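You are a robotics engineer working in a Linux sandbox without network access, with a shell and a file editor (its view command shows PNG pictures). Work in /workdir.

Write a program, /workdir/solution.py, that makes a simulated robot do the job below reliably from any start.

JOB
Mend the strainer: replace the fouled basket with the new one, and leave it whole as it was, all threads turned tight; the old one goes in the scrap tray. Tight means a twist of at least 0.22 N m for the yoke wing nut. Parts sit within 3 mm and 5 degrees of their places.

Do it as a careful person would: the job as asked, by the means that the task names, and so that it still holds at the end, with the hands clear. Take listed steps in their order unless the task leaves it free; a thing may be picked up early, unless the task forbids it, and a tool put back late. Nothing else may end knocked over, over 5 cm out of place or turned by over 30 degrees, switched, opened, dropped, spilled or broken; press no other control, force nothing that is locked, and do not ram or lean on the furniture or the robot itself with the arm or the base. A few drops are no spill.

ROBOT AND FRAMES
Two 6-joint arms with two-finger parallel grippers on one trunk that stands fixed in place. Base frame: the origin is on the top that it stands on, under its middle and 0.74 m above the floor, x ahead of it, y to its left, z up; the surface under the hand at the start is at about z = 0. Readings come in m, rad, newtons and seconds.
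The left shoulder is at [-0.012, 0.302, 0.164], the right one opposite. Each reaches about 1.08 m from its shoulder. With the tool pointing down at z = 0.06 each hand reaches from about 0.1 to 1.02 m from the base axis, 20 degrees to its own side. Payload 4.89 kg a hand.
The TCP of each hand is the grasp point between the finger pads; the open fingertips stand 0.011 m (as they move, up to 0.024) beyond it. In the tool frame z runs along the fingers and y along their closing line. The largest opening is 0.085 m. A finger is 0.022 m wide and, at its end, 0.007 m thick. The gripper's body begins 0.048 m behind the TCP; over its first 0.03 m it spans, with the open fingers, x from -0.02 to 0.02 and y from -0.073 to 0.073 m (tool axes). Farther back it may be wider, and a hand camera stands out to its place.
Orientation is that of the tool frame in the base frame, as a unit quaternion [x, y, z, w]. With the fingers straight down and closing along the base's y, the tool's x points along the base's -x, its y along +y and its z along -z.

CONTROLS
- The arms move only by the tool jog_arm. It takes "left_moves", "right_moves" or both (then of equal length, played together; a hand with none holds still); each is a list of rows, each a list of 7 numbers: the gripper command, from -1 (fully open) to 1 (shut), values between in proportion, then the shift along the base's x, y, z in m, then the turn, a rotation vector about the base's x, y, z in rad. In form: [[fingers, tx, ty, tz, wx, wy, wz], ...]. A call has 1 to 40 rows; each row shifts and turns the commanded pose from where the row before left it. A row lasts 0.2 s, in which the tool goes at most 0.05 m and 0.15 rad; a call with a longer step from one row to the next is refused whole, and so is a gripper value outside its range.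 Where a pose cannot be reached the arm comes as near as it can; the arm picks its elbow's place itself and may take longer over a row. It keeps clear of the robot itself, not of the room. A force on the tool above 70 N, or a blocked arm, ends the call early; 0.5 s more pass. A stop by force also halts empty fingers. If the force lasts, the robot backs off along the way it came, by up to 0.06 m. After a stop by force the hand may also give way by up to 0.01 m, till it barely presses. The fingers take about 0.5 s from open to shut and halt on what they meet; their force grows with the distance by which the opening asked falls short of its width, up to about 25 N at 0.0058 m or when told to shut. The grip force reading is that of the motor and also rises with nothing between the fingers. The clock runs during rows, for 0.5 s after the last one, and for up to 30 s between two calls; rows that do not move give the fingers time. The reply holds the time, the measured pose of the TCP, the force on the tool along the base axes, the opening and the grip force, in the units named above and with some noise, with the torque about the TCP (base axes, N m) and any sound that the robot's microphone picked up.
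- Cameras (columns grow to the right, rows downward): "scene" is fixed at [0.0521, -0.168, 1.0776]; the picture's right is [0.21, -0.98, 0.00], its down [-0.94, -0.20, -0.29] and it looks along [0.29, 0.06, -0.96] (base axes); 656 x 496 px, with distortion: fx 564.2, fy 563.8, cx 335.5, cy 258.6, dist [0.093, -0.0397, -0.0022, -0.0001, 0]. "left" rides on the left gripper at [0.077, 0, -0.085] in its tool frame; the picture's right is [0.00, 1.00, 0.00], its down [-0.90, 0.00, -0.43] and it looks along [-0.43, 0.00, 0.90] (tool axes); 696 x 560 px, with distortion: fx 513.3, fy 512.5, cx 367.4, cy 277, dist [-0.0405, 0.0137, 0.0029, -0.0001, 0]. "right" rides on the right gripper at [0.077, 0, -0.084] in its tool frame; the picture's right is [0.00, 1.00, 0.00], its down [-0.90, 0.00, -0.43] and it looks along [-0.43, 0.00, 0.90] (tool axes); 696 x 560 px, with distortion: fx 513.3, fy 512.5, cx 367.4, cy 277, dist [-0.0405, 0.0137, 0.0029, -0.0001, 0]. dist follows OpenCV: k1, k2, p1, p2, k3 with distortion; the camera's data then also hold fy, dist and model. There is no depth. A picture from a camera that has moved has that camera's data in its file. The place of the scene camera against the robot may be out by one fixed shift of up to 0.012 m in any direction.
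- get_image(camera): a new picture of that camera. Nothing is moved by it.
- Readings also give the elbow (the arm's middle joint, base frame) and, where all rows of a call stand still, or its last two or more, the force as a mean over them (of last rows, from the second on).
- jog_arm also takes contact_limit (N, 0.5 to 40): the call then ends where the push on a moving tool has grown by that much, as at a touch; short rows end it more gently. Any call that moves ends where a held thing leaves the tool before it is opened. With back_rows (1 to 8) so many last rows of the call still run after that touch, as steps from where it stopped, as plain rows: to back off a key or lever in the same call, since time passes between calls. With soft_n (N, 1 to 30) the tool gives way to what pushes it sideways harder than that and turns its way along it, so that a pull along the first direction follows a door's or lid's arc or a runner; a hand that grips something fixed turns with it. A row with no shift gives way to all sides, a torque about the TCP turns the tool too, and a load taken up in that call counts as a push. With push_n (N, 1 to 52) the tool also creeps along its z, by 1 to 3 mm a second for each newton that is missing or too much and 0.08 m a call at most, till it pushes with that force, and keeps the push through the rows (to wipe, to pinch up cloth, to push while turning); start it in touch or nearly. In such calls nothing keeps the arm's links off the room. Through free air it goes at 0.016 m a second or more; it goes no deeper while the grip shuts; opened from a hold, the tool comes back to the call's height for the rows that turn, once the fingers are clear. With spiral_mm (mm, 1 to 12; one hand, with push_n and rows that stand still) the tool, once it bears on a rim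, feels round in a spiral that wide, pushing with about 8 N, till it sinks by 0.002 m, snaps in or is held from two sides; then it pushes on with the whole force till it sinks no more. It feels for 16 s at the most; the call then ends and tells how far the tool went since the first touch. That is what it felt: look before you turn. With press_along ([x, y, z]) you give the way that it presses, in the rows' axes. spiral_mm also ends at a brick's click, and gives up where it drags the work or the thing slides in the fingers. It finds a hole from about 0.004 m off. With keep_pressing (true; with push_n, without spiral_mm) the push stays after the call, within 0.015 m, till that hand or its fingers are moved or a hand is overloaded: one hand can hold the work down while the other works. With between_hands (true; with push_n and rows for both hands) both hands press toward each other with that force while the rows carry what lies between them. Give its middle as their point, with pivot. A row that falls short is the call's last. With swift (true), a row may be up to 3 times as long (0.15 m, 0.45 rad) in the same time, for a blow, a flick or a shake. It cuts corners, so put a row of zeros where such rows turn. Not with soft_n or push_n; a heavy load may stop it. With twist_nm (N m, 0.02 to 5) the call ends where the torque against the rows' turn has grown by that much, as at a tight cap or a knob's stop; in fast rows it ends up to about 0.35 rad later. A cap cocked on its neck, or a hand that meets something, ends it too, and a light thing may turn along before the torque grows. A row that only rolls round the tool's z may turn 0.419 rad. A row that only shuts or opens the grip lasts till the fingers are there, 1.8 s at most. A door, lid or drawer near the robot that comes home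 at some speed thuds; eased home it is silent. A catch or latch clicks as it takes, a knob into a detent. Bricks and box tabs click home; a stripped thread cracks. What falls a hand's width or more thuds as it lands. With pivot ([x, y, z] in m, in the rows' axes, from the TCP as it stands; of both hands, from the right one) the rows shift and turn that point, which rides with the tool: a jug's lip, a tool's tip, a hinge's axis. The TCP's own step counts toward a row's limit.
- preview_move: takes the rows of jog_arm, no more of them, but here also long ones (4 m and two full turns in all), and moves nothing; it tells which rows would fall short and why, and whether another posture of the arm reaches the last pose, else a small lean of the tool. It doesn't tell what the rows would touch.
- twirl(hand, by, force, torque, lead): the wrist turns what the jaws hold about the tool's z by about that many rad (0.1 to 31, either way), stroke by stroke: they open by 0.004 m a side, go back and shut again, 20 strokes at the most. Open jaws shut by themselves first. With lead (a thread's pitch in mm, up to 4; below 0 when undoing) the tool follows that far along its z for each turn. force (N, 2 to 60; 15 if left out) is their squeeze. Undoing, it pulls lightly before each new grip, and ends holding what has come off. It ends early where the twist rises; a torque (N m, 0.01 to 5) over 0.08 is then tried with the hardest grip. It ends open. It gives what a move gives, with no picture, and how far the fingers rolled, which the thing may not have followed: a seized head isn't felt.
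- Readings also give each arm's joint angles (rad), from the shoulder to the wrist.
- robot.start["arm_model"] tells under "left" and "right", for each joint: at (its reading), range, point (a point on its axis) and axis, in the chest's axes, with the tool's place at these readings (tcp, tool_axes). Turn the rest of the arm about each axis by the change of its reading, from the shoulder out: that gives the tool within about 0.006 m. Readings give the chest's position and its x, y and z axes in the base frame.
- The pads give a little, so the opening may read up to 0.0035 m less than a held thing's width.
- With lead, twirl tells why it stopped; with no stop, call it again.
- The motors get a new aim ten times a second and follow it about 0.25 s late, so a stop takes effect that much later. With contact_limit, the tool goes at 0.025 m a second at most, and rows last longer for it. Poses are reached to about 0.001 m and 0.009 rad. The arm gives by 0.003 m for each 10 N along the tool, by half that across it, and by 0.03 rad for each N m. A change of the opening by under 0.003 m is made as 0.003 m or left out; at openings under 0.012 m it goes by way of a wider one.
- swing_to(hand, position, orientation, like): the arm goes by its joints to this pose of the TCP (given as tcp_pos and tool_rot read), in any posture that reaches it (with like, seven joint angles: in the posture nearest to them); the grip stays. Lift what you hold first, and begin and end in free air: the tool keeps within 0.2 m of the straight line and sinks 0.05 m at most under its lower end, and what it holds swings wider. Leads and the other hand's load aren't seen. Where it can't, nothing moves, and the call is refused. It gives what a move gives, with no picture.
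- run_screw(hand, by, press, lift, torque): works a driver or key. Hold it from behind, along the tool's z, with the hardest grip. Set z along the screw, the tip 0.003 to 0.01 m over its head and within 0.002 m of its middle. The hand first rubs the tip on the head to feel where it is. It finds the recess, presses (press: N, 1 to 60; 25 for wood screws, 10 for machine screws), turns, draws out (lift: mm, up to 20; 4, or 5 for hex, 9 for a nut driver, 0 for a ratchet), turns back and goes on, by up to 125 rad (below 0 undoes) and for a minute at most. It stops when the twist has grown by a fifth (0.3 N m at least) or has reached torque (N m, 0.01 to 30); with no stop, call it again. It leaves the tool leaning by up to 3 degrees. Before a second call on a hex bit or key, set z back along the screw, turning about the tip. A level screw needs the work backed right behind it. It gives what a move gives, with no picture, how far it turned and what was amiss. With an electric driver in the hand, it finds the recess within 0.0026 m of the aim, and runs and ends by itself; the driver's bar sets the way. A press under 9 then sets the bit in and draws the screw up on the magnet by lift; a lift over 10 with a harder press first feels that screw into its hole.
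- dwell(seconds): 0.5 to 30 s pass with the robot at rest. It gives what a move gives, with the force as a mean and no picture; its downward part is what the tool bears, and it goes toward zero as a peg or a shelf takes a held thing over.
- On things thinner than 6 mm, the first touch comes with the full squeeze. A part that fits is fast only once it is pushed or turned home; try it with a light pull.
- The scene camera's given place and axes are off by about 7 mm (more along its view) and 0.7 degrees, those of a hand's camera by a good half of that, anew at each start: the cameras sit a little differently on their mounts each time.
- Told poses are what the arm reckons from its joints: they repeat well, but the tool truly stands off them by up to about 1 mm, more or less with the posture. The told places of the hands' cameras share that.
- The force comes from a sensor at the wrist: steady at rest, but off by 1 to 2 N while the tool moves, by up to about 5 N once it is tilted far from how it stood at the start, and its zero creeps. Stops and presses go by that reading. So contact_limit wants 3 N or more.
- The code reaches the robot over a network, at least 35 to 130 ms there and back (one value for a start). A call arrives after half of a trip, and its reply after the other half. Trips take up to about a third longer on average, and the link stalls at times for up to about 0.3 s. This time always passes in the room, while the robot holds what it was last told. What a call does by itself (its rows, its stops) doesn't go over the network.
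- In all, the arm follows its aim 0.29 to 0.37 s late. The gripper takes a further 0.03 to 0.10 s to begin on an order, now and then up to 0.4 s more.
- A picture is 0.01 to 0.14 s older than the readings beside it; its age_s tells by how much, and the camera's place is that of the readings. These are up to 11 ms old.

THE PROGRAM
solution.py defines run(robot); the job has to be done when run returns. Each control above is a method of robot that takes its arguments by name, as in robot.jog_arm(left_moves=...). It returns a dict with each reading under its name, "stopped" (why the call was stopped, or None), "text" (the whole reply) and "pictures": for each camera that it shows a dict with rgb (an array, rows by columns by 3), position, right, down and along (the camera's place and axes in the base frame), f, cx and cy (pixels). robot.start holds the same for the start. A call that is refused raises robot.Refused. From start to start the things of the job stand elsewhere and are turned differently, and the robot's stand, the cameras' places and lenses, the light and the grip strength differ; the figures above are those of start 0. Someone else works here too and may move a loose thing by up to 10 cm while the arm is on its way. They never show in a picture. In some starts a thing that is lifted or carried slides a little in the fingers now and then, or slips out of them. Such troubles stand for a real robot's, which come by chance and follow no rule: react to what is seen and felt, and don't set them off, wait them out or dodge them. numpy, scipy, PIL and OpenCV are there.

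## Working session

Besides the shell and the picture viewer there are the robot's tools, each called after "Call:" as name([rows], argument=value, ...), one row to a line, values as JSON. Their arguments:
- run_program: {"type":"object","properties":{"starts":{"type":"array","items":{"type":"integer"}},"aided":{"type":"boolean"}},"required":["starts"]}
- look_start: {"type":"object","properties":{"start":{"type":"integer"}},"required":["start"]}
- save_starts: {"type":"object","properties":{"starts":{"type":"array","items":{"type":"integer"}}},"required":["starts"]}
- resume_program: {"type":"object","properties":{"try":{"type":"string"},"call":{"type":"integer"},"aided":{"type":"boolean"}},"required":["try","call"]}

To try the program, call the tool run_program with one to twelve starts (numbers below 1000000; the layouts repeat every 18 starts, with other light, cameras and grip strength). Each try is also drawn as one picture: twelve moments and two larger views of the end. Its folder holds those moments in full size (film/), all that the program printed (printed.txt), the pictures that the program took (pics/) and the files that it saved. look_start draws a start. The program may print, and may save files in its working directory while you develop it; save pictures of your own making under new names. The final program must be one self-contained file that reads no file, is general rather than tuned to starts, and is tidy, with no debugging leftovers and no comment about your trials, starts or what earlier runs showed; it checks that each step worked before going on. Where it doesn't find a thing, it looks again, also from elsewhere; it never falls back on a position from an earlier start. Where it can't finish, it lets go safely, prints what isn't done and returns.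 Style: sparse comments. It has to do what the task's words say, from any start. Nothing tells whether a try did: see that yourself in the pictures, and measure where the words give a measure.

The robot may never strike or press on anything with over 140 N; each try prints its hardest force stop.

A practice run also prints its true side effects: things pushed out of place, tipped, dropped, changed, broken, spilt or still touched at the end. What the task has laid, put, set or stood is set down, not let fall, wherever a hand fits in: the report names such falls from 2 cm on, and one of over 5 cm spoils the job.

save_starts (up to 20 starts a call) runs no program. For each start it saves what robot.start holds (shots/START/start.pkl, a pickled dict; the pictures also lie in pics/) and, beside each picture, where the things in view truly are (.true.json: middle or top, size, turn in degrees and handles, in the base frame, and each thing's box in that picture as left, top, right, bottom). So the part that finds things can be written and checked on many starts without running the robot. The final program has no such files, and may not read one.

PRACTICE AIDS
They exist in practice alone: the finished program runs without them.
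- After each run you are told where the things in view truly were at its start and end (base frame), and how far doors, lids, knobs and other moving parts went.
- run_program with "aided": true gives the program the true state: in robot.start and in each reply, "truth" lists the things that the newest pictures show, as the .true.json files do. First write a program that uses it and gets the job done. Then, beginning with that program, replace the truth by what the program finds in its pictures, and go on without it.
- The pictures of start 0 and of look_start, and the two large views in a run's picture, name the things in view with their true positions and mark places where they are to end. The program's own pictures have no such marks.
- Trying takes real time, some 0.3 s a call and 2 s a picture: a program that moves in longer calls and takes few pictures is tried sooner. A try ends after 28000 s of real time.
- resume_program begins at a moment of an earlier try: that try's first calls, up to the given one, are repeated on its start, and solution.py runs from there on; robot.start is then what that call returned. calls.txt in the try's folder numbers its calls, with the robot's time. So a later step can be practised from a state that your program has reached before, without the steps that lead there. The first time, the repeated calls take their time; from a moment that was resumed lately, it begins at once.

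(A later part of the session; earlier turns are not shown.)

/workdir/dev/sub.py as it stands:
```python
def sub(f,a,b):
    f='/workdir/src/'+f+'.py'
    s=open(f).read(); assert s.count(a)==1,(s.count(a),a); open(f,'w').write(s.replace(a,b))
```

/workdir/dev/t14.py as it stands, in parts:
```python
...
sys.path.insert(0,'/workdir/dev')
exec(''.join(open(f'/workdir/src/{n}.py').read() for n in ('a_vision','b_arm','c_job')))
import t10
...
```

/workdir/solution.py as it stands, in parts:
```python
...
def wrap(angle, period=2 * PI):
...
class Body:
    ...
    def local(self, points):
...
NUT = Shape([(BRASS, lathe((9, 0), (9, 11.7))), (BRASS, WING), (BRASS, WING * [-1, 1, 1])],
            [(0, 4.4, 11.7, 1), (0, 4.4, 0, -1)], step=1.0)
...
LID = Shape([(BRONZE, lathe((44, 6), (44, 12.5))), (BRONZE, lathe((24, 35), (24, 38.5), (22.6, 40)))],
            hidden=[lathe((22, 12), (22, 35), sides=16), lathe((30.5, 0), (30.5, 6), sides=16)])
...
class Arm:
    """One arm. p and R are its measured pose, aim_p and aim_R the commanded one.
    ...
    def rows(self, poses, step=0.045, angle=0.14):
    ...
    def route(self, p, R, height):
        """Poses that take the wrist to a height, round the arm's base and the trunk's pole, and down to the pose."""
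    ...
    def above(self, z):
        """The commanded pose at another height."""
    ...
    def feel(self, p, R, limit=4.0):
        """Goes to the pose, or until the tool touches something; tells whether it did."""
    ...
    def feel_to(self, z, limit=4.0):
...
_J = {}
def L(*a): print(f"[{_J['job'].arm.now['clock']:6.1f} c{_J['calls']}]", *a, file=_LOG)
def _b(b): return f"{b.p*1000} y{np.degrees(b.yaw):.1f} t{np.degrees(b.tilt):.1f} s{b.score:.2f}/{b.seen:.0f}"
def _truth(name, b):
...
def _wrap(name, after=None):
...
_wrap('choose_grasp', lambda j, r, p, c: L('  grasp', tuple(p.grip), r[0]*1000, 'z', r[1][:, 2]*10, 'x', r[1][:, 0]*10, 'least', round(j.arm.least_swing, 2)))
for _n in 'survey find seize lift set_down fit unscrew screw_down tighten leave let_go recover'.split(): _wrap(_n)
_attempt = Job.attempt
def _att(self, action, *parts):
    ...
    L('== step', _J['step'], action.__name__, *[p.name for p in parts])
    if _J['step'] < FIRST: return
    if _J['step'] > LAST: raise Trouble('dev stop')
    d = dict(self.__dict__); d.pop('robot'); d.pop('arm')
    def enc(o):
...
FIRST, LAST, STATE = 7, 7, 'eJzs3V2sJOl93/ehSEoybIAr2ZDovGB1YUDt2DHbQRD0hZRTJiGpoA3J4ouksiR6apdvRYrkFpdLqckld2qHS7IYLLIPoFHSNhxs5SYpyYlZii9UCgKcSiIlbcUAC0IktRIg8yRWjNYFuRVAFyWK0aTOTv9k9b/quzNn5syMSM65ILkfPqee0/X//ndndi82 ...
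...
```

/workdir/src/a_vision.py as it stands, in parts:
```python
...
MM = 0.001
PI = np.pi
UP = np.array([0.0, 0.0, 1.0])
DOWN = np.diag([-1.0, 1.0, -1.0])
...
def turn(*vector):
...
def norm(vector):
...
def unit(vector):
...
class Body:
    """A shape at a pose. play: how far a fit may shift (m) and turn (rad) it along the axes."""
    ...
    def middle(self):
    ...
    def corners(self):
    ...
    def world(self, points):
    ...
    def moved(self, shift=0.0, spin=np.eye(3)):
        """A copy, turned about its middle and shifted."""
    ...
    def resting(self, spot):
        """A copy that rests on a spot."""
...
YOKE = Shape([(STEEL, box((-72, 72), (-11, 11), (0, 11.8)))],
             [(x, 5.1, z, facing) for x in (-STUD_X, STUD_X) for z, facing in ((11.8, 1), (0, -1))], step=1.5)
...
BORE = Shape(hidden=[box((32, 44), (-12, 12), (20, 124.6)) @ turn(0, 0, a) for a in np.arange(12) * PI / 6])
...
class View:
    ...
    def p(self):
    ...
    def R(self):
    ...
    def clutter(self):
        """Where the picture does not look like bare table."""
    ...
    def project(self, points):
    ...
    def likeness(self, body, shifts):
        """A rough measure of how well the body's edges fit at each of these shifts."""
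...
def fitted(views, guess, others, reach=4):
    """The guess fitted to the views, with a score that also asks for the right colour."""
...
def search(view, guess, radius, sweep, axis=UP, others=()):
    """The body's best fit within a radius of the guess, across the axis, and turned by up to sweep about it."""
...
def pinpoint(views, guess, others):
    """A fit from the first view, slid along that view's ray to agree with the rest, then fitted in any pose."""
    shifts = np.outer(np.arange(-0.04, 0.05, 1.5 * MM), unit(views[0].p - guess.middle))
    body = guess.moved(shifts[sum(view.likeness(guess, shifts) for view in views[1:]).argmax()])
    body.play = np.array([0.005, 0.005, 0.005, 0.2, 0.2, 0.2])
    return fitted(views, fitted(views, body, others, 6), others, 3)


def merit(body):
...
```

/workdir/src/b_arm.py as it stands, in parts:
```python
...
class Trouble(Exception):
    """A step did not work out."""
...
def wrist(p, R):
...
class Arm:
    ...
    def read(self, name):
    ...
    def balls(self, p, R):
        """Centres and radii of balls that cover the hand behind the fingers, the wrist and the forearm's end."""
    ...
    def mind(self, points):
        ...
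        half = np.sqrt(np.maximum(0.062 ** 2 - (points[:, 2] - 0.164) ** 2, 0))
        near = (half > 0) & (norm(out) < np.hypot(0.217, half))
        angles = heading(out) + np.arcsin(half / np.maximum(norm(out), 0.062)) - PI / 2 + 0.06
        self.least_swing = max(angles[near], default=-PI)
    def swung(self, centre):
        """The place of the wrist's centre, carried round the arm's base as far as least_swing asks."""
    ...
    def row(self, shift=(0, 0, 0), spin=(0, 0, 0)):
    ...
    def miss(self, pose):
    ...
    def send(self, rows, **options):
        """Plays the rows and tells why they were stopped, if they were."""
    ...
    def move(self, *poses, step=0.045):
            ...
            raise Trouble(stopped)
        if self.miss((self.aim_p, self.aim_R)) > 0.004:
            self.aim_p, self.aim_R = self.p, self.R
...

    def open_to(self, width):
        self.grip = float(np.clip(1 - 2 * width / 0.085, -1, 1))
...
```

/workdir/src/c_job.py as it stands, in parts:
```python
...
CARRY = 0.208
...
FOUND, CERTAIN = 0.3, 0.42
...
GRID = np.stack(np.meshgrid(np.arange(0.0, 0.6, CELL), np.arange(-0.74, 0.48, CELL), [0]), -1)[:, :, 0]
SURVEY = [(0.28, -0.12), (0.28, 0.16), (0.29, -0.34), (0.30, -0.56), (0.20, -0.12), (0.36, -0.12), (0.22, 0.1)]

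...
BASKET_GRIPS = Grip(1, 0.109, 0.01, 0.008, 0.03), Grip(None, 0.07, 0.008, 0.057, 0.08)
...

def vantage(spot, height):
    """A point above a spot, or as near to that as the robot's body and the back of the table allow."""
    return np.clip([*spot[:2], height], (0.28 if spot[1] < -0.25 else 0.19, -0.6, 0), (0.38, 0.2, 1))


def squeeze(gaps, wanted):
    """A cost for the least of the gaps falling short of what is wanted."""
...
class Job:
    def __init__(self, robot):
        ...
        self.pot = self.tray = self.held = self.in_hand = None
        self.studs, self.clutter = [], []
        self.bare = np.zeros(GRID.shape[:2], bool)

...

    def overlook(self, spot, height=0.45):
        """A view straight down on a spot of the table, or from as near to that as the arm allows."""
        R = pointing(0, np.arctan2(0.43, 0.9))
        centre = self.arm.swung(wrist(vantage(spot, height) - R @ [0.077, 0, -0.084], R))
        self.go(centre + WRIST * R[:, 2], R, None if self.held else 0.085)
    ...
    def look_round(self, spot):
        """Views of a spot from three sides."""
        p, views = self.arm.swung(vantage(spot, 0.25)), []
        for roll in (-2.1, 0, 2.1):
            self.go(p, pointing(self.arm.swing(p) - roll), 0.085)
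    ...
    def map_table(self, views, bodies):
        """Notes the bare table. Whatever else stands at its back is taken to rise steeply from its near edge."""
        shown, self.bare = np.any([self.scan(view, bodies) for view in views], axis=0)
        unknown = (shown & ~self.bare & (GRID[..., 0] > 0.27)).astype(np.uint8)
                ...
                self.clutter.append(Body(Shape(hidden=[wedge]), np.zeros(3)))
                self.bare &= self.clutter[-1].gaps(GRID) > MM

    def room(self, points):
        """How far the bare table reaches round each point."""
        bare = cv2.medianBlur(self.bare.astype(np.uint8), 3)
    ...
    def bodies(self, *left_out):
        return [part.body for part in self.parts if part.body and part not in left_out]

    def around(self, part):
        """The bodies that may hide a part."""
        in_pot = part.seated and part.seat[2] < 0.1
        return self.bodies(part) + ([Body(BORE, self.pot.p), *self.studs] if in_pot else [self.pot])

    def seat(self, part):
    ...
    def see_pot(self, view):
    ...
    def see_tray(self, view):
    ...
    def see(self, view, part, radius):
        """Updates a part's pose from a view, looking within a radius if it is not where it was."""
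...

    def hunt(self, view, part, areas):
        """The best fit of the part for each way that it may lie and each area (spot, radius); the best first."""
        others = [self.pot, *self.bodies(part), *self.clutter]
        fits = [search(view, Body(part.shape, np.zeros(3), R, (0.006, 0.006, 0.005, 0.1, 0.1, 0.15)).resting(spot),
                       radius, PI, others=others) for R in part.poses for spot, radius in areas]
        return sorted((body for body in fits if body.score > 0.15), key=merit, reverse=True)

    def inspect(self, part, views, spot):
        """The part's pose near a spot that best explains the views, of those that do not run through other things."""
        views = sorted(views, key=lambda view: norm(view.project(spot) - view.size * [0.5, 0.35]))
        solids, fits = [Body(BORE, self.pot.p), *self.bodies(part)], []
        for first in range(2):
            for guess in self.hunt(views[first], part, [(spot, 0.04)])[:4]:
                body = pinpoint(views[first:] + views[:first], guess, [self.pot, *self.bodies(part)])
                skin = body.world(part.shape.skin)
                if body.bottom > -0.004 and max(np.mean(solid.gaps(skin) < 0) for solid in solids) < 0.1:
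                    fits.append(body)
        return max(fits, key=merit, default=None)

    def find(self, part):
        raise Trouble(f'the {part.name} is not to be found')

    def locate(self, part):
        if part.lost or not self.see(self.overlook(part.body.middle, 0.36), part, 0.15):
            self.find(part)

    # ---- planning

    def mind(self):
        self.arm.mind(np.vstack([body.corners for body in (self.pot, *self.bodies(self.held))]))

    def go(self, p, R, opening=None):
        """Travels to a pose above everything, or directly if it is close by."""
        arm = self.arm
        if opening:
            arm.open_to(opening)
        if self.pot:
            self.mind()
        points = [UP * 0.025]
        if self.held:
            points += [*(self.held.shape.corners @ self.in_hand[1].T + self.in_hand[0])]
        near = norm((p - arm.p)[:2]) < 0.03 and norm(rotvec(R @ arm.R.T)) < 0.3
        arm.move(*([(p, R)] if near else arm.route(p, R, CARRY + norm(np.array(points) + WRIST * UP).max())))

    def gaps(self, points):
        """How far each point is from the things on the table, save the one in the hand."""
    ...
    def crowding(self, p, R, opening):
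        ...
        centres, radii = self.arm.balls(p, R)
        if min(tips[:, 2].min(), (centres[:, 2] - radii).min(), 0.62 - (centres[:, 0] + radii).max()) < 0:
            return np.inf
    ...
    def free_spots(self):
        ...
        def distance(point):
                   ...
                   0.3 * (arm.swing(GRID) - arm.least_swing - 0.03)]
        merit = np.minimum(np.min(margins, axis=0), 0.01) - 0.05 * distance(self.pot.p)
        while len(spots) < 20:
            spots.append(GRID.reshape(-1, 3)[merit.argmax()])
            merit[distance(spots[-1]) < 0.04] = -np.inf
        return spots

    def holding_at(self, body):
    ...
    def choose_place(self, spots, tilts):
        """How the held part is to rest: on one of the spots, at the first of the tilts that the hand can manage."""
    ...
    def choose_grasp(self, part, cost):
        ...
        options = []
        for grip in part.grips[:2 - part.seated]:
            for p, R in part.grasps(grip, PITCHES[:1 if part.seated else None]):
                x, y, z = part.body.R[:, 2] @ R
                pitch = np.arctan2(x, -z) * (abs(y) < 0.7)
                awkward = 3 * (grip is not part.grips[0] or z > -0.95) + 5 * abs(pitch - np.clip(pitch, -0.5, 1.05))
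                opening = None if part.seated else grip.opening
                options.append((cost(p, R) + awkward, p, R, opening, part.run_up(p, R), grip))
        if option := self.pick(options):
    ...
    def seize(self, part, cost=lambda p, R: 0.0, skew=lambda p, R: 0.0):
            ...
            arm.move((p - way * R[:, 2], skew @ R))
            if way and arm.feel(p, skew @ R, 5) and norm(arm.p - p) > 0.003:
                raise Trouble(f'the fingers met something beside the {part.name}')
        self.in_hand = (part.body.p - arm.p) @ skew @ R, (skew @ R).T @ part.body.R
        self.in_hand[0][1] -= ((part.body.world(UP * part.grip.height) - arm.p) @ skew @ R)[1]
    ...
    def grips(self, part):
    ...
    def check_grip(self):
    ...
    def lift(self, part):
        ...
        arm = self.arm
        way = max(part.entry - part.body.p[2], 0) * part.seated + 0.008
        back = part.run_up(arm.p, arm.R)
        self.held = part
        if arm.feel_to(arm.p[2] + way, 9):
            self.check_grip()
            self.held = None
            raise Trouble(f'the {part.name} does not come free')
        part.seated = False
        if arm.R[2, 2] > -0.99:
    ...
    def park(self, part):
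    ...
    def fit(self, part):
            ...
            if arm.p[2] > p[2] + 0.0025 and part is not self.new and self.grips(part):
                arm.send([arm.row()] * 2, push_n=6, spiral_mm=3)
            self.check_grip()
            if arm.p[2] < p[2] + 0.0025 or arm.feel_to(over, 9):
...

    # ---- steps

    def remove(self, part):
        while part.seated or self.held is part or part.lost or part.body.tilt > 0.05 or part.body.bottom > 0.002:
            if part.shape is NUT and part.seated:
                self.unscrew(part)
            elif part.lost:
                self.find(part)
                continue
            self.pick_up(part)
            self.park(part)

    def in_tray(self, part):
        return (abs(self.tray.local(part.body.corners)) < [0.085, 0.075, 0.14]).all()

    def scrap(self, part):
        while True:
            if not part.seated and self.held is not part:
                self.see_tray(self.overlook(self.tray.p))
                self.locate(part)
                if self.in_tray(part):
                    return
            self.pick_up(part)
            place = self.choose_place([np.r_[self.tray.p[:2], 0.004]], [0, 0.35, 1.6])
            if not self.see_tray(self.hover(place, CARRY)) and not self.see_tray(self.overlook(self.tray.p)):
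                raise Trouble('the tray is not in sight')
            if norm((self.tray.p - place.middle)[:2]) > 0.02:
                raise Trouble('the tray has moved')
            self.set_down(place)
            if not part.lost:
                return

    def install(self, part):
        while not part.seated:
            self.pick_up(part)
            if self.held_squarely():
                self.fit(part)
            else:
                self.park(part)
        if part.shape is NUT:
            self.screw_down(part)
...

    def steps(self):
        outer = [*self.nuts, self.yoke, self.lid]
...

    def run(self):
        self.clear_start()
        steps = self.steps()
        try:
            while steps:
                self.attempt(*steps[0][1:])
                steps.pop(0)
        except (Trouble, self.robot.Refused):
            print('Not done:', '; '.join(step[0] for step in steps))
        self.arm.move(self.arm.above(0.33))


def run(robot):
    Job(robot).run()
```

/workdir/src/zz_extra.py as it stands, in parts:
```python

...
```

```bash
cd /workdir/dev; python3 - <<'E'
from sub import sub
sub('a_vision','''    """A fit from the first view, slid along that view's ray to agree with the rest, then fitted in any pose."""
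    shifts = np.outer(np.arange(-0.04, 0.05, 1.5 * MM), unit(views[0].p - guess.middle))
    body = guess.moved(shifts[sum(view.likeness(guess, shifts) for view in views[1:]).argmax()])
    body.play = np.array([0.005, 0.005, 0.005, 0.2, 0.2, 0.2])
    return fitted(views, fitted(views, body, others, 6), others, 3)
''','''    """A fit from the first view, slid along that view's ray to agree with the rest; tilted if that is clearly better."""
    shifts = np.outer(np.arange(-0.04, 0.05, 1.5 * MM), unit(views[0].p - guess.middle))
    level = fitted(views, guess.moved(shifts[sum(view.likeness(guess, shifts) for view in views[1:]).argmax()]), others)
    free = Body(level.shape, level.p, level.R, (0.005, 0.005, 0.005, 0.2, 0.2, 0.2))
    free = fitted(views, fitted(views, free, others, 6), others, 3)
    return free if free.score > 1.12 * level.score else level
''')
sub('b_arm','''        near = (half > 0) & (norm(out) < np.hypot(0.217, half))
''','''        near = (half > 0) & (norm(out) < 0.218)
''')
sub('b_arm','''        if self.miss((self.aim_p, self.aim_R)) > 0.004:''','''        if self.miss((self.aim_p, self.aim_R)) > 0.006:''')
sub('b_arm','''    def open_to(self''','''    def feel_round(self):
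        """Presses down in a small spiral, to find the way in."""
        self.send([self.row()] * 2, push_n=6, spiral_mm=3)
        self.aim_p, self.aim_R = self.p - UP * 0.002, self.R

    def open_to(self''')
sub('c_job','''                arm.send([arm.row()] * 2, push_n=6, spiral_mm=3)
''','''                arm.feel_round()
''')
sub('c_job','''def vantage(spot, height):
    """A point above a spot, or as near to that as the robot's body and the back of the table allow."""
    return np.clip([*spot[:2], height], (0.28 if spot[1] < -0.25 else 0.19, -0.6, 0), (0.38, 0.2, 1))


''','')
sub('c_job','''    def overlook(self''','''    def vantage(self, spot, height):
        """A point above a spot, or as near to that as the robot's body and the wall allow."""
        nearest, farthest = 0.28 if spot[1] < -0.25 else 0.19, np.clip(self.wall - 0.245, 0.28, 0.42)
        return np.clip([*spot[:2], height], (nearest, -0.6, 0), (farthest, 0.2, 1))

    def overlook(self''')
sub('c_job','wrist(vantage(','wrist(self.vantage(')
sub('c_job','''        p, views = self.arm.swung(vantage(spot, 0.25)), []
''','''        p, views = self.arm.swung(self.vantage(spot, 0.25 + 0.06 * (spot[2] > 0.1))), []
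''')
sub('c_job','''        self.studs, self.clutter = [], []
''','''        self.studs, self.clutter, self.wall = [], [], 0.55
''')
sub('c_job','''                self.bare &= self.clutter[-1].gaps(GRID) > MM
''','''                self.bare &= self.clutter[-1].gaps(GRID) > MM
        if self.clutter:
            self.wall = min(body.corners[:, 0].min() for body in self.clutter) + 0.26
''')
sub('c_job','''        """Notes the bare table. Whatever else stands at its back is taken to rise steeply from its near edge."""
''','''        """Notes the bare table. What stands at its back is taken to rise steeply, with a wall close behind it."""
''')
sub('c_job','0.62 - (centres','self.wall - (centres')
sub('c_job','(0.20, -0.12), (0.36, -0.12), (0.22, 0.1)','(0.20, -0.12), (0.22, 0.1)')
sub('c_job','''        in_pot = part.seated and part.seat[2] < 0.1
        return self.bodies(part) + ([Body(BORE, self.pot.p), *self.studs] if in_pot else [self.pot])
''','''        hollow = (part.seated or part.lost) and part.seat[2] < 0.1
        return self.bodies(part) + ([Body(BORE, self.pot.p), *self.studs] if hollow else [self.pot])
''')
s=open('../src/c_job.py').read(); a=s.index('    def hunt('); b=s.index('    # ---- planning')
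s=s[:a]+'''    def hunt(self, view, part, areas):
        """The part's best fit in each area (spot, radius) for each way that it may lie; the best first."""
        guesses = [Body(part.shape, np.zeros(3), R, (0.006, 0.006, 0.005, 0, 0, 0.15)) for R in part.poses]
        fits = [search(view, guess.resting(spot), radius, PI, others=self.around(part) + self.clutter)
                for guess in guesses for spot, radius in areas]
        return sorted((body for body in fits if body.score > 0.15), key=merit, reverse=True)

    def inspect(self, part, views, spot):
        """The pose on a spot that best explains the views, of those in which the part runs through nothing else."""
        views = sorted(views, key=lambda view: norm(view.project(spot) - view.size * [0.5, 0.35]))
        solids, fits = [Body(BORE, self.pot.p), *self.bodies(part)], []
        for _ in range(2):
            for guess in self.hunt(views[0], part, [(spot, 0.03)])[:4]:
                body = pinpoint(views, guess, self.around(part))
                skin = body.world(part.shape.skin)
                if body.bottom > -0.008 and max(np.mean(solid.gaps(skin) < -MM) for solid in solids) < 0.1:
                    fits.append(body)
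            views.append(views.pop(0))
        return max(fits, key=merit, default=Body(part.shape, spot))

    def find(self, part):
        """Looks for a part that may lie anywhere, in any pose."""
        part.lost, tried = True, [-UP]
        areas = [(self.seat(part).p, 0.005), *((self.pot.p + UP * z, 0.11) for z in (0.012, 0.125, 0.17))]
        for place in [part.body.middle, self.pot.p, *SURVEY]:
            view = self.overlook(place)
            for hit in self.hunt(view, part, [(view.p * [1, 1, 0], 0.3), *areas])[:6]:
                spot = np.r_[hit.middle[:2], max(hit.bottom, 0)]
                if hit.score > 0.22 and norm(tried - spot).min() > 0.025:
                    tried.append(spot)
                    body = self.inspect(part, [view, *self.look_round(spot)], spot)
                    if body.score > (FOUND if part in (self.old, self.new) else 0.38):
                        return self.settle(part, body)
        raise Trouble(f'the {part.name} is not to be found')

    def settle(self, part, body):
        """Takes a found pose over, with what the part rests on."""
        if part.shape is YOKE and body.tilt > PI / 2:
            body = body.moved(spin=turn(body.R[:, 0] * PI))
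        seat = self.seat(part).p
        part.seated = body.tilt < 0.05 and norm((body.p - seat)[:2]) < 0.004 and body.p[2] < part.entry - 0.002
        level = seat[2] * part.seated
        if body.bottom < level + 0.002:
            body = body.moved(UP * (level - body.bottom))
        part.body, part.lost = body, False

    def locate(self, part):
        if part.lost or not self.see(self.overlook(part.body.middle, 0.36 + part.body.bottom / 2), part, 0.15):
            self.find(part)

'''+s[b:]
open('../src/c_job.py','w').write(s)
sub('c_job','''        while len(spots) < 20:
            spots.append(GRID.reshape(-1, 3)[merit.argmax()])
            merit[distance(spots[-1]) < 0.04] = -np.inf
        return spots
''','''        for _ in range(30):
            spot = GRID.reshape(-1, 3)[worth.argmax()]
            worth[distance(spot) < 0.04] = -np.inf
            centres, radii = arm.balls(spot + UP * 0.025, DOWN)
            if (self.gaps(centres) - radii)[-4:].min() > 0.005:
                spots.append(spot)
        return spots[:20]
''')
sub('c_job','        merit = np.minimum','        worth = np.minimum')
E
grep -n "def remove" -A75 ../src/c_job.py | head -5
```

```text
653:    def remove(self, part):
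654-        while part.seated or self.held is part or part.lost or part.body.tilt > 0.05 or part.body.bottom > 0.002:
655-            if part.shape is NUT and part.seated:
656-                self.unscrew(part)
657-            elif part.lost:
```

```bash
cd /workdir/dev; python3 - <<'E'
from sub import sub
s=open('../src/c_job.py').read(); a=s.index('    # ---- steps'); b=s.index('    def steps(self)')
s=s[:a]+'''    # ---- steps

    def in_tray(self, part):
        return not part.lost and (abs(self.tray.local(part.body.corners)) < [0.085, 0.075, 0.14]).all()

    def parked(self, part):
        return not (part.lost or self.held or part.body.tilt > 0.05 or part.body.bottom > 0.002)

    def in_place(self, part):
        seat, body = self.seat(part), part.body
        aligned = part.shape is LID or abs(wrap(body.yaw - seat.yaw, PI)) < 0.08
        return part.seated and (part.shape is NUT or aligned and norm(body.p - seat.p) < 0.0035)

    def remove(self, part):
        if part.seated and part.shape is NUT:
            self.unscrew(part)
        if not self.parked(part):
            self.pick_up(part)
            self.park(part)
        if not self.parked(part):
            raise Trouble(f'the {part.name} does not stand upright yet')

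    def scrap(self, part):
        if not (part.seated or self.held):
            self.see_tray(self.overlook(self.tray.p))
            self.locate(part)
            if self.in_tray(part):
                return
        self.pick_up(part)
        spots = self.tray.world([(x, 0, 0.004) for x in (0, 0.025, -0.025)])
        place, aimed_at = self.choose_place(spots, [0, 1.6] if self.held_squarely() else [1.6, 0.35]), self.tray.p
        if not self.see_tray(self.hover(place, CARRY)) and not self.see_tray(self.overlook(self.tray.p)):
            raise Trouble('the tray is not in sight')
        if norm(self.tray.p - aimed_at) > 0.01:
            raise Trouble('the tray has moved')
        self.set_down(place)
        if not self.in_tray(part):
            raise Trouble(f'the {part.name} is not seen in the tray yet')

    def install(self, part):
        if not self.in_place(part):
            self.pick_up(part)
            if self.held_squarely():
                self.fit(part)
            else:
                self.park(part)
        if not self.in_place(part):
            raise Trouble(f'the {part.name} is not in its place yet')
        if part.shape is NUT:
            self.screw_down(part)
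            self.leave(part)

    def fasten(self, nut):
        if not nut.seated:
            self.install(nut)
        self.tighten(nut)
        self.leave(nut)

    def recover(self, parts):
        """Gets the hand clear after a trouble. Of these parts, only one that is still held is trusted."""
        arm = self.arm
        if self.held and not self.grips(self.held):
            self.held = None
        for part in parts:
            part.lost = part is not self.held
        if not self.held:
            arm.send([arm.open_to(min(arm.width + 0.015, 0.085))])
        if arm.p[2] < 0.25:
            arm.feel(arm.p - 0.04 * arm.R[:, 2], arm.R, 12)

    def attempt(self, action, *parts):
        for _ in range(10):
            try:
                for part in parts:
                    if part.lost:
                        self.find(part)
                action(*parts)
                return True
            except (Trouble, self.robot.Refused) as trouble:
                print(f'{action.__name__}: {trouble}')
                self.recover(parts)
        return False

'''+s[b:]
a=s.index('    def run(self)'); b=s.index('def run(robot)')
s=s[:a]+'''    def run(self):
        arm, steps = self.arm, self.steps()
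        self.clear_start()
        while steps and self.attempt(*steps[0][1:]):
            steps.pop(0)
        if steps:
            print('Not done:', '; '.join(step[0] for step in steps))
        if self.held and not self.attempt(self.remove, self.held) and self.held:
            arm.feel_to(0)
            arm.send([arm.open_to(self.held.grip.opening)])
        arm.send(arm.rows([arm.above(0.33)]))


'''+s[b:]
open('../src/c_job.py','w').write(s)
sub('c_job','if part.body and part not in left_out]','if part.body and not part.lost and part not in left_out]')
sub('c_job','''        for place in [part.body.middle, self.pot.p, *SURVEY]:
            view = self.overlook(place)
''','''        for place in [self.pot.p, part.body.middle, *SURVEY]:
            view = self.overlook(place)
''')
sub('c_job','''        part.lost, tried = True, [-UP]
''','''        part.lost, tried = True, [-UP]
        self.see_pot(self.overlook(self.pot.p))
''')
sub('c_job','''        level = seat[2] * part.seated
''','''        foot = np.r_[body.corners[body.corners[:, 2].argmin(), :2], MM]
        level = max(seat[2] * part.seated, 0.012 * (self.pot.gaps(foot) < 0), 0.004 * (self.tray.gaps(foot) < 0))
''')
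sub('c_job','''        if self.pot:
            self.mind()
        points = [UP * 0.025]
''','''        if self.pot:
            self.mind()
        height = max([CARRY, *(body.corners[:, 2].max() + 0.012 for body in self.bodies(self.held))])
        points = [UP * 0.025]
''')
sub('c_job','arm.route(p, R, CARRY + norm','arm.route(p, R, height + norm')
sub('c_job','''        for grip in part.grips[:2 - part.seated]:
''','''        toppled = part.grips is BASKET_GRIPS and part.body.tilt > 0.7
        for grip in part.grips[int(toppled):2 - part.seated]:
''')
sub('c_job','''                awkward = 3 * (grip is not part.grips[0] or z > -0.95) + 5 * abs(pitch - np.clip(pitch, -0.5, 1.05))
''','''                awkward = 3 * (grip is not part.grips[0] or z > -0.95)
                awkward += 5 * abs(pitch - np.clip(pitch, -0.5, 1.05)) * (part is not self.old)
''')
sub('c_job','''            if way and arm.feel(p, skew @ R, 5) and norm(arm.p - p) > 0.003:
                raise Trouble(f'the fingers met something beside the {part.name}')
''','''            if way and arm.feel(p, skew @ R, 5):
                if norm(arm.p - p) > 0.005:
                    raise Trouble(f'the fingers met something beside the {part.name}')
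                part.body.p[2] += max(arm.p[2] - p[2], 0) + MM
''')
sub('c_job','''        way = max(part.entry - part.body.p[2], 0) * part.seated + 0.008
''','''        way = max(part.entry - part.body.bottom, 0) * (part.body.bottom > 0.02) + 0.008
''')
sub('c_job','''            self.check_grip()
            self.held = None
            raise Trouble(f'the {part.name} does not come free')
''','''            self.held = None
            raise Trouble(f'the {part.name} ' + ('does not come free' if self.grips(part) else 'has left the fingers'))
''')
sub('z_dev','''    if _J['step'] < FIRST: return
    if _J['step'] > LAST: raise Trouble('dev stop')
''','''    if _J['step'] < FIRST: return True
    if _J['step'] > LAST: return False
''')
sub('z_dev','''for _n in 'survey''','''_wrap('hunt', lambda j, r, v, p, a: len(a) > 1 and L('  hunt', [(f'{b.middle*1000}', round(np.degrees(b.tilt)), round(float(b.score), 2)) for b in r[:3]]))
_wrap('inspect', lambda j, r, p, *a: L('  inspect', _b(r), _truth(p.name, r)))
_wrap('settle', lambda j, r, p, *a: L('  SETTLE', p.name, 'seated' * bool(p.seated), _b(p.body), _truth(p.name, p.body)))
for _n in 'survey''')
E
cat > drop_harness.py <<'E'

_rng = np.random.default_rng()
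_send = Arm.send
DROPS = 2
def _dropsend(self, rows, **o):
    job = _J['job']; part = job.held
    if 'plan' not in _J: _J['plan'] = [int(x) for x in _rng.choice(STEPS, DROPS, replace=False)]; L('PLAN', _J['plan'])
    if part and _J['step'] in _J['plan'] and self is job.arm and not o and job.held_squarely():
        if 'budget' not in _J: _J['budget'] = _rng.uniform(0.02, 0.42)
        for k, row in enumerate(rows):
            _J['budget'] -= norm(np.array(row[1:4]))
            if _J['budget'] < 0:
                del _J['budget']; _J['plan'].remove(_J['step'])
                self.grip = 1 - 2 * (part.grip.width + 0.012) / 0.085
                tail = (rows[k + 1:] + [self.row()] * 3)[:3]
                _send(self, rows[:k + 1] + [[self.grip, *r[1:]] for r in tail])
                L('DROP', part.name, self.p * 1000, 'from pot', norm((self.p - job.pot.p)[:2]))
                _send(self, [self.open_to(0.085)] * 8)
                return 'dropped'
    return _send(self, rows, **o)
Arm.send = _dropsend
STEPS = [2, 3, 4, 5, 6, 7, 8, 9, 10, 11]
E
cd ..; cp dev/drop_harness.py src/zz_extra.py; python3 build.py dev; python3 -m pyflakes solution.py 2>/dev/null | head
```

```text
(no output)
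```

Call:
run_program(starts=[92,93,90,91,94,95,96,97,98,99,101,105], aided=true)

```text
start 92: the program ran to its end; ended at 1137 s after 316 calls; force stops 0; side effects: none; picture: runs/025_start92/film.png
truly, at the start (base frame, m): strainer pot middle [0.254, -0.211, 0.094], turned -130.0 degrees; new basket middle [0.183, -0.471, 0.061], turned -31.0 degrees; strainer lid middle [0.254, -0.211, 0.139], turned -130.0 degrees; clamp yoke middle [0.254, -0.211, 0.165], turned -130.0 degrees; yoke wing nut middle [0.291, -0.166, 0.183], turned -130.0 degrees; yoke wing nut middle [0.217, -0.256, 0.183], turned -130.0 degrees; scrap tray top [0.283, 0.029, 0.004], turned -74.0 degrees; leaflet middle [0.5, -0.285, 0.133], turned -89.0 degrees; scrap tray middle [0.283, 0.029, 0.015], turned -74.0 degrees
truly, at the end (base frame, m): strainer pot middle [0.254, -0.211, 0.094], turned -130.0 degrees; new basket middle [0.183, -0.471, 0.061], turned -31.0 degrees; strainer lid middle [0.254, -0.211, 0.139], turned -130.0 degrees; clamp yoke middle [0.193, -0.057, 0.011], turned -29.0 degrees; yoke wing nut middle [0.514, -0.003, 0.012], turned 40.0 degrees; yoke wing nut middle [0.315, -0.364, 0.012], turned -10.0 degrees; scrap tray top [0.284, 0.033, 0.004], turned -74.0 degrees; scrap tray middle [0.284, 0.033, 0.015], turned -74.0 degrees; leaflet middle [0.5, -0.285, 0.133], turned -89.0 degrees
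remove: dropped
remove: dropped
remove: the yoke is out of reach
remove: the yoke is out of reach
remove: the yoke has moved
remove: the yoke has moved
remove: the yoke is out of reach
remove: the yoke has moved
remove: the yoke has moved
remove: the yoke is out of reach
remove: the yoke has moved
Not done: take off the yoke; take off the lid; put the fouled basket in the tray; put on the new basket; put on the lid; put on the yoke; put on the wing nut; put on the wing nut; tighten the wing nut; tighten the wing nut; check that the fouled basket is in the tray

start 93: the program ran to its end; ended at 453 s after 234 calls; force stops 0; side effects: none; picture: runs/025_start93/film.png
truly, at the start (base frame, m): strainer pot middle [0.148, -0.138, 0.094], turned -95.0 degrees; strainer lid middle [0.148, -0.138, 0.139], turned -95.0 degrees; clamp yoke middle [0.148, -0.138, 0.165], turned -95.0 degrees; yoke wing nut middle [0.154, -0.081, 0.183], turned -95.0 degrees; yoke wing nut middle [0.143, -0.196, 0.183], turned -95.0 degrees; scrap tray top [0.181, 0.179, 0.004], turned -102.0 degrees; leaflet middle [0.418, -0.096, 0.133], turned -82.0 degrees
truly, at the end (base frame, m): strainer pot middle [0.149, -0.139, 0.094], turned -95.0 degrees; new basket middle [0.271, -0.111, 0.061], turned -106.0 degrees; strainer lid middle [0.325, 0.17, 0.02], turned -95.0 degrees; clamp yoke middle [0.145, 0.045, 0.006], turned -5.0 degrees; yoke wing nut middle [0.27, -0.257, 0.012], turned 84.0 degrees; yoke wing nut middle [0.161, -0.02, 0.012], turned -156.0 degrees; fouled basket middle [0.183, 0.184, 0.065], turned -97.0 degrees; leaflet middle [0.418, -0.096, 0.133], turned -82.0 degrees; scrap tray middle [0.181, 0.179, 0.015], turned -102.0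 degrees
remove: dropped
install: the new basket is not in its place yet
install: the arm fell short
install: the arm fell short
install: the arm fell short
install: the arm fell short
install: the arm fell short
install: the arm fell short
install: the arm fell short
install: the arm fell short
install: the arm fell short
Not done: put on the new basket; put on the lid; put on the yoke; put on the wing nut; put on the wing nut; tighten the wing nut; tighten the wing nut; check that the fouled basket is in the tray

start 90: the program ran to its end; ended at 1188 s after 345 calls; force stops 0; side effects: sea fouled was dropped, not set down; picture: runs/025_start90/film.png
truly, at the start (base frame, m): strainer pot middle [0.425, -0.201, 0.094], turned -85.0 degrees; new basket middle [0.276, -0.208, 0.061], turned -121.0 degrees; strainer lid middle [0.425, -0.201, 0.139], turned -85.0 degrees; clamp yoke middle [0.425, -0.201, 0.165], turned -85.0 degrees; yoke wing nut middle [0.42, -0.144, 0.183], turned -85.0 degrees; yoke wing nut middle [0.43, -0.259, 0.183], turned -85.0 degrees; scrap tray top [0.217, 0.17, 0.004], turned -116.0 degrees; leaflet middle [0.648, -0.175, 0.133], turned -89.0 degrees
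truly, at the end (base frame, m): strainer pot middle [0.425, -0.201, 0.094], turned -85.0 degrees; new basket middle [0.273, -0.211, 0.061], turned -119.0 degrees; strainer lid middle [0.423, 0.086, 0.02], turned -145.0 degrees; clamp yoke middle [0.216, -0.109, 0.006], turned -115.0 degrees; yoke wing nut middle [0.34, -0.021, 0.012], turned 35.0 degrees; yoke wing nut middle [0.42, -0.391, 0.012], turned 5.0 degrees; fouled basket middle [0.309, -0.151, 0.034], turned -52.0 degrees; scrap tray top [0.217, 0.17, 0.004], turned -116.0 degrees; leaflet middle [0.648, -0.175, 0.133], turned -89.0 degrees
remove: dropped
scrap: dropped
scrap: the fouled basket is out of reach
scrap: the fouled basket is out of reach
scrap: the fouled basket is out of reach
scrap: the fouled basket is out of reach
scrap: the fouled basket is out of reach
scrap: the fouled basket is out of reach
scrap: the fouled basket is out of reach
scrap: the fouled basket is out of reach
scrap: the fouled basket is not where it was
Not done: put the fouled basket in the tray; put on the new basket; put on the lid; put on the yoke; put on the wing nut; put on the wing nut; tighten the wing nut; tighten the wing nut; check that the fouled basket is in the tray

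start 91: the program ran to its end; ended at 1191 s after 472 calls; force stops 0; side effects: sea fouled was dropped, not set down; picture: runs/025_start91/film.png
truly, at the start (base frame, m): strainer pot middle [0.263, -0.135, 0.094], turned -54.0 degrees; new basket middle [0.257, -0.354, 0.061], turned 154.0 degrees; strainer lid middle [0.263, -0.135, 0.139], turned -54.0 degrees; clamp yoke middle [0.263, -0.135, 0.165], turned -54.0 degrees; yoke wing nut middle [0.229, -0.088, 0.183], turned -54.0 degrees; yoke wing nut middle [0.298, -0.182, 0.183], turned -54.0 degrees; leaflet middle [0.531, -0.145, 0.133], turned -101.0 degrees; acetone bottle middle [0.622, -0.7, 0.11], turned -110.0 degrees
truly, at the end (base frame, m): strainer pot middle [0.263, -0.135, 0.094], turned -54.0 degrees; strainer lid middle [0.263, -0.136, 0.139], turned -109.0 degrees; clamp yoke middle [0.263, -0.135, 0.165], turned -54.0 degrees; yoke wing nut middle [0.228, -0.088, 0.183], turned 123.0 degrees; yoke wing nut middle [0.297, -0.182, 0.183], turned 95.0 degrees; fouled basket middle [0.218, 0.189, 0.065], turned 62.0 degrees; scrap tray top [0.215, 0.203, 0.004], turned -126.0 degrees; scrap tray middle [0.215, 0.203, 0.015], turned -126.0 degrees
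scrap: dropped
install: dropped
install: stopped in row 4 (right hand): the held thing left the tool; the commanded pose is now the measured one

start 94: the program ran to its end; ended at 3257 s after 821 calls; force stops 0; side effects: none; picture: runs/025_start94/film.png
truly, at the start (base frame, m): strainer pot middle [0.296, -0.124, 0.094], turned -85.0 degrees; new basket middle [0.441, -0.199, 0.061], turned -115.0 degrees; strainer lid middle [0.296, -0.124, 0.139], turned -85.0 degrees; clamp yoke middle [0.296, -0.124, 0.165], turned -85.0 degrees; yoke wing nut middle [0.291, -0.066, 0.183], turned -85.0 degrees; yoke wing nut middle [0.301, -0.181, 0.183], turned -85.0 degrees; scrap tray top [0.322, 0.195, 0.004], turned -110.0 degrees; acetone bottle middle [0.672, -0.7, 0.11], turned -110.0 degrees; leaflet middle [0.643, -0.138, 0.133], turned -89.0 degrees; scrap tray middle [0.322, 0.195, 0.015], turned -110.0 degrees
truly, at the end (base frame, m): strainer pot middle [0.296, -0.124, 0.094], turned -85.0 degrees; new basket middle [0.296, -0.123, 0.085], turned -84.0 degrees; strainer lid middle [0.295, -0.123, 0.139], turned -87.0 degrees; clamp yoke middle [0.352, -0.174, 0.065], turned -176.0 degrees; yoke wing nut middle [0.301, -0.31, 0.012], turned 5.0 degrees; yoke wing nut middle [0.411, -0.316, 0.012], turned 34.0 degrees; fouled basket middle [0.313, 0.172, 0.065], turned -115.0 degrees; scrap tray top [0.322, 0.195, 0.004], turned -110.0 degrees; scrap tray middle [0.322, 0.195, 0.015], turned -110.0 degrees
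remove: the yoke has left the fingers
scrap: the tray has moved
install: dropped
install: the yoke is not to be found
install: the yoke is not to be found
install: the yoke is not to be found
install: the yoke is not to be found
install: the yoke is not to be found
install: the yoke is out of reach
install: the yoke is not to be found
install: the yoke is not to be found
install: the yoke is not to be found
Not done: put on the yoke; put on the wing nut; put on the wing nut; tighten the wing nut; tighten the wing nut; check that the fouled basket is in the tray

start 95: the program ran to its end; ended at 1395 s after 395 calls; force stops 0; side effects: none; picture: runs/025_start95/film.png
truly, at the start (base frame, m): strainer pot middle [0.243, -0.122, 0.094], turned -133.0 degrees; new basket middle [0.341, -0.486, 0.061], turned -50.0 degrees; strainer lid middle [0.243, -0.122, 0.139], turned -133.0 degrees; clamp yoke middle [0.243, -0.122, 0.165], turned -133.0 degrees; yoke wing nut middle [0.283, -0.08, 0.183], turned -133.0 degrees; yoke wing nut middle [0.203, -0.165, 0.183], turned -133.0 degrees; scrap tray top [0.209, 0.154, 0.004], turned -113.0 degrees; leaflet middle [0.629, -0.055, 0.133], turned -92.0 degrees
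truly, at the end (base frame, m): strainer pot middle [0.243, -0.122, 0.094], turned -133.0 degrees; new basket middle [0.336, -0.531, 0.061], turned -62.0 degrees; strainer lid middle [0.393, -0.408, 0.031], turned 43.0 degrees; clamp yoke middle [0.379, 0.049, 0.006], turned -133.0 degrees; yoke wing nut middle [0.364, -0.224, 0.012], turned -164.0 degrees; yoke wing nut middle [0.224, -0.425, 0.009], turned -32.0 degrees; fouled basket middle [0.243, -0.122, 0.085], turned -133.0 degrees; scrap tray top [0.209, 0.154, 0.004], turned -113.0 degrees
remove: dropped
remove: the lid is out of reach
remove: the lid is out of reach
remove: the lid is out of reach
remove: the lid is out of reach
remove: the lid is out of reach
remove: the lid is out of reach
remove: the lid is out of reach
remove: the lid is out of reach
remove: the lid is out of reach
Not done: take off the lid; put the fouled basket in the tray; put on the new basket; put on the lid; put on the yoke; put on the wing nut; put on the wing nut; tighten the wing nut; tighten the wing nut; check that the fouled basket is in the tray

start 96: the program ran to its end; ended at 959 s after 470 calls; force stops 0; side effects: none; picture: runs/025_start96/film.png
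truly, at the start (base frame, m): strainer pot middle [0.199, -0.154, 0.094], turned -79.0 degrees; new basket middle [0.272, -0.334, 0.061], turned 177.0 degrees; strainer lid middle [0.199, -0.154, 0.139], turned -79.0 degrees; clamp yoke middle [0.199, -0.154, 0.165], turned -79.0 degrees; yoke wing nut middle [0.189, -0.097, 0.183], turned -79.0 degrees; yoke wing nut middle [0.21, -0.211, 0.183], turned -79.0 degrees; scrap tray top [0.243, 0.154, 0.004], turned -104.0 degrees; leaflet middle [0.532, -0.018, 0.133], turned -77.0 degrees; acetone bottle middle [0.672, -0.75, 0.11], turned -110.0 degrees
truly, at the end (base frame, m): strainer pot middle [0.199, -0.154, 0.094], turned -80.0 degrees; strainer lid middle [0.2, -0.154, 0.139], turned -80.0 degrees; clamp yoke middle [0.199, -0.154, 0.165], turned -79.0 degrees; yoke wing nut middle [0.189, -0.097, 0.183], turned 144.0 degrees; yoke wing nut middle [0.21, -0.211, 0.183], turned 119.0 degrees; fouled basket middle [0.243, 0.161, 0.065], turned -110.0 degrees; scrap tray middle [0.243, 0.154, 0.015], turned -104.0 degrees; leaflet middle [0.532, -0.018, 0.133], turned -77.0 degrees
install: dropped
install: dropped
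install: the wing nut is not in its place yet

start 97: the program ran to its end; ended at 888 s after 242 calls; force stops 0; side effects: none; picture: runs/025_start97/film.png
truly, at the start (base frame, m): strainer pot middle [0.087, -0.153, 0.094], turned -166.0 degrees; new basket middle [0.26, -0.342, 0.061], turned 25.0 degrees; strainer lid middle [0.087, -0.152, 0.139], turned -166.0 degrees; clamp yoke middle [0.087, -0.154, 0.165], turned -166.0 degrees; yoke wing nut middle [0.144, -0.139, 0.183], turned -166.0 degrees; yoke wing nut middle [0.031, -0.167, 0.183], turned -166.0 degrees; scrap tray top [0.239, 0.119, 0.004], turned -108.0 degrees; leaflet middle [0.455, -0.235, 0.133], turned -97.0 degrees; acetone bottle middle [0.522, -0.75, 0.11], turned -110.0 degrees
truly, at the end (base frame, m): strainer pot middle [0.087, -0.153, 0.094], turned -166.0 degrees; new basket middle [0.26, -0.342, 0.061], turned 25.0 degrees; clamp yoke middle [0.304, -0.466, 0.011], turned 178.0 degrees; yoke wing nut middle [0.265, -0.101, 0.012], turned -106.0 degrees; yoke wing nut middle [0.384, 0.074, 0.012], turned -137.0 degrees; leaflet middle [0.455, -0.235, 0.133], turned -97.0 degrees
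remove: dropped
remove: the yoke is out of reach
remove: the yoke is out of reach
remove: the yoke is out of reach
remove: the yoke is out of reach
remove: the yoke is out of reach
remove: the yoke is out of reach
remove: the yoke is out of reach
remove: the yoke is out of reach
remove: the yoke is out of reach
Not done: take off the yoke; take off the lid; put the fouled basket in the tray; put on the new basket; put on the lid; put on the yoke; put on the wing nut; put on the wing nut; tighten the wing nut; tighten the wing nut; check that the fouled basket is in the tray

start 98: the program ran to its end; ended at 1977 s after 682 calls; force stops 0; side effects: none; picture: runs/025_start98/film.png
truly, at the start (base frame, m): strainer pot middle [0.144, -0.154, 0.094], turned -93.0 degrees; new basket middle [0.325, -0.236, 0.061], turned -120.0 degrees; strainer lid middle [0.145, -0.153, 0.139], turned -93.0 degrees; clamp yoke middle [0.143, -0.155, 0.165], turned -93.0 degrees; yoke wing nut middle [0.141, -0.212, 0.183], turned -94.0 degrees; scrap tray top [0.334, 0.104, 0.004], turned -54.0 degrees; leaflet middle [0.592, -0.084, 0.133], turned -92.0 degrees; scrap tray middle [0.334, 0.104, 0.015], turned -54.0 degrees
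truly, at the end (base frame, m): strainer pot middle [0.144, -0.154, 0.094], turned -93.0 degrees; strainer lid middle [0.144, -0.155, 0.139], turned -93.0 degrees; clamp yoke middle [0.145, -0.153, 0.165], turned 87.0 degrees; yoke wing nut middle [0.141, -0.212, 0.183], turned 150.0 degrees; yoke wing nut middle [0.124, -0.074, 0.027], turned 37.0 degrees; fouled basket middle [0.331, 0.102, 0.065], turned -121.0 degrees; scrap tray middle [0.336, 0.106, 0.015], turned -54.0 degrees
remove: dropped
install: dropped
install: the wing nut is not where it was
install: the wing nut is not where it was
install: the wing nut is not where it was
install: the wing nut is not where it was
install: the wing nut is not where it was
install: the wing nut is not where it was
install: the wing nut is not where it was
install: the wing nut is not where it was
install: the wing nut is not where it was
install: the wing nut is not where it was
install: the wing nut is not where it was
install: the wing nut is not where it was
install: the wing nut is not where it was
install: the wing nut is not where it was
install: the wing nut is not where it was
Not done: put on the wing nut; tighten the wing nut; tighten the wing nut; check that the fouled basket is in the tray

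start 99: the program ran to its end; ended at 768 s after 292 calls; force stops 0; side effects: none; picture: runs/025_start99/film.png
truly, at the start (base frame, m): strainer pot middle [0.366, -0.132, 0.094], turned -70.0 degrees; new basket middle [0.285, -0.414, 0.061], turned 60.0 degrees; strainer lid middle [0.366, -0.132, 0.139], turned -70.0 degrees; clamp yoke middle [0.366, -0.132, 0.165], turned -70.0 degrees; yoke wing nut middle [0.347, -0.077, 0.183], turned -70.0 degrees; yoke wing nut middle [0.386, -0.187, 0.183], turned -70.0 degrees; scrap tray top [0.248, 0.129, 0.004], turned -64.0 degrees; leaflet middle [0.614, -0.091, 0.133], turned -94.0 degrees
truly, at the end (base frame, m): strainer pot middle [0.366, -0.132, 0.094], turned -70.0 degrees; new basket middle [0.42, -0.585, 0.061], turned 76.0 degrees; strainer lid middle [0.335, -0.488, 0.02], turned -152.0 degrees; clamp yoke middle [0.15, -0.115, 0.006], turned -130.0 degrees; yoke wing nut middle [0.433, -0.309, 0.012], turned -28.0 degrees; yoke wing nut middle [0.214, -0.187, 0.012], turned 49.0 degrees; fouled basket middle [0.247, 0.136, 0.065], turned -101.0 degrees; acetone bottle middle [0.672, -0.75, 0.11], turned -110.0 degrees; wood primer tin middle [0.662, -1.14, 0.058], turned -93.0 degrees
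remove: dropped
install: dropped
install: the arm fell short
install: the arm fell short
install: the arm fell short
install: the arm fell short
install: the arm fell short
install: the arm fell short
install: the arm fell short
install: the arm fell short
install: the arm fell short
Not done: put on the new basket; put on the lid; put on the yoke; put on the wing nut; put on the wing nut; tighten the wing nut; tighten the wing nut; check that the fouled basket is in the tray

start 101: the program ran to its end; ended at 4044 s after 859 calls; force stops 0; side effects: none; picture: runs/025_start101/film.png
truly, at the start (base frame, m): strainer pot middle [0.204, -0.165, 0.094], turned -107.0 degrees; new basket middle [0.366, -0.075, 0.061], turned 125.0 degrees; strainer lid middle [0.204, -0.165, 0.139], turned -107.0 degrees; clamp yoke middle [0.204, -0.165, 0.165], turned -107.0 degrees; yoke wing nut middle [0.221, -0.11, 0.183], turned -107.0 degrees; yoke wing nut middle [0.187, -0.221, 0.183], turned -107.0 degrees; scrap tray top [0.36, 0.139, 0.004], turned -93.0 degrees; leaflet middle [0.598, -0.156, 0.133], turned -92.0 degrees
truly, at the end (base frame, m): strainer pot middle [0.204, -0.166, 0.094], turned -107.0 degrees; new basket middle [0.366, -0.075, 0.061], turned 125.0 degrees; strainer lid middle [0.428, -0.598, 0.02], turned -146.0 degrees; clamp yoke middle [0.191, 0.105, 0.006], turned -107.0 degrees; yoke wing nut middle [0.396, -0.19, 0.012], turned 73.0 degrees; yoke wing nut middle [0.325, -0.285, 0.012], turned 13.0 degrees; fouled basket middle [0.204, -0.165, 0.085], turned -107.0 degrees; scrap tray top [0.36, 0.139, 0.004], turned -93.0 degrees; scrap tray middle [0.36, 0.139, 0.015], turned -93.0 degrees
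remove: dropped
remove: the lid is not to be found
remove: the lid is not to be found
remove: the lid is not to be found
remove: the lid is not to be found
remove: the lid is not to be found
remove: the lid is not to be found
remove: the lid is not to be found
remove: the lid is not to be found
remove: the lid is not to be found
Not done: take off the lid; put the fouled basket in the tray; put on the new basket; put on the lid; put on the yoke; put on the wing nut; put on the wing nut; tighten the wing nut; tighten the wing nut; check that the fouled basket is in the tray

start 105: the program ran to its end; ended at 1929 s after 543 calls; force stops 0; side effects: none; picture: runs/025_start105/film.png
truly, at the start (base frame, m): strainer pot middle [0.167, -0.08, 0.094], turned -96.0 degrees; new basket middle [0.274, -0.349, 0.061], turned 177.0 degrees; strainer lid middle [0.167, -0.08, 0.139], turned -96.0 degrees; clamp yoke middle [0.167, -0.08, 0.165], turned -96.0 degrees; yoke wing nut middle [0.172, -0.022, 0.183], turned -96.0 degrees; yoke wing nut middle [0.161, -0.138, 0.183], turned -96.0 degrees; scrap tray top [0.111, 0.205, 0.004], turned -71.0 degrees; leaflet middle [0.398, -0.066, 0.133], turned -88.0 degrees
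truly, at the end (base frame, m): strainer pot middle [0.167, -0.08, 0.094], turned -96.0 degrees; strainer lid middle [0.167, -0.08, 0.139], turned -72.0 degrees; clamp yoke middle [0.316, -0.48, 0.006], turned 145.0 degrees; yoke wing nut middle [0.275, 0.224, 0.012], turned 54.0 degrees; yoke wing nut middle [0.39, -0.351, 0.012], turned 54.0 degrees; fouled basket middle [0.109, 0.208, 0.065], turned -96.0 degrees; scrap tray top [0.111, 0.205, 0.004], turned -71.0 degrees; leaflet middle [0.398, -0.066, 0.133], turned -88.0 degrees
install: the lid has moved
install: dropped
install: dropped
install: the yoke is out of reach
install: the yoke is out of reach
install: the yoke is out of reach
install: the yoke is out of reach
install: the yoke is out of reach
install: the yoke is out of reach
install: the yoke is out of reach
install: the yoke is out of reach
install: the yoke is out of reach
Not done: put on the yoke; put on the wing nut; put on the wing nut; tighten the wing nut; tighten the wing nut; check that the fouled basket is in the tray
```

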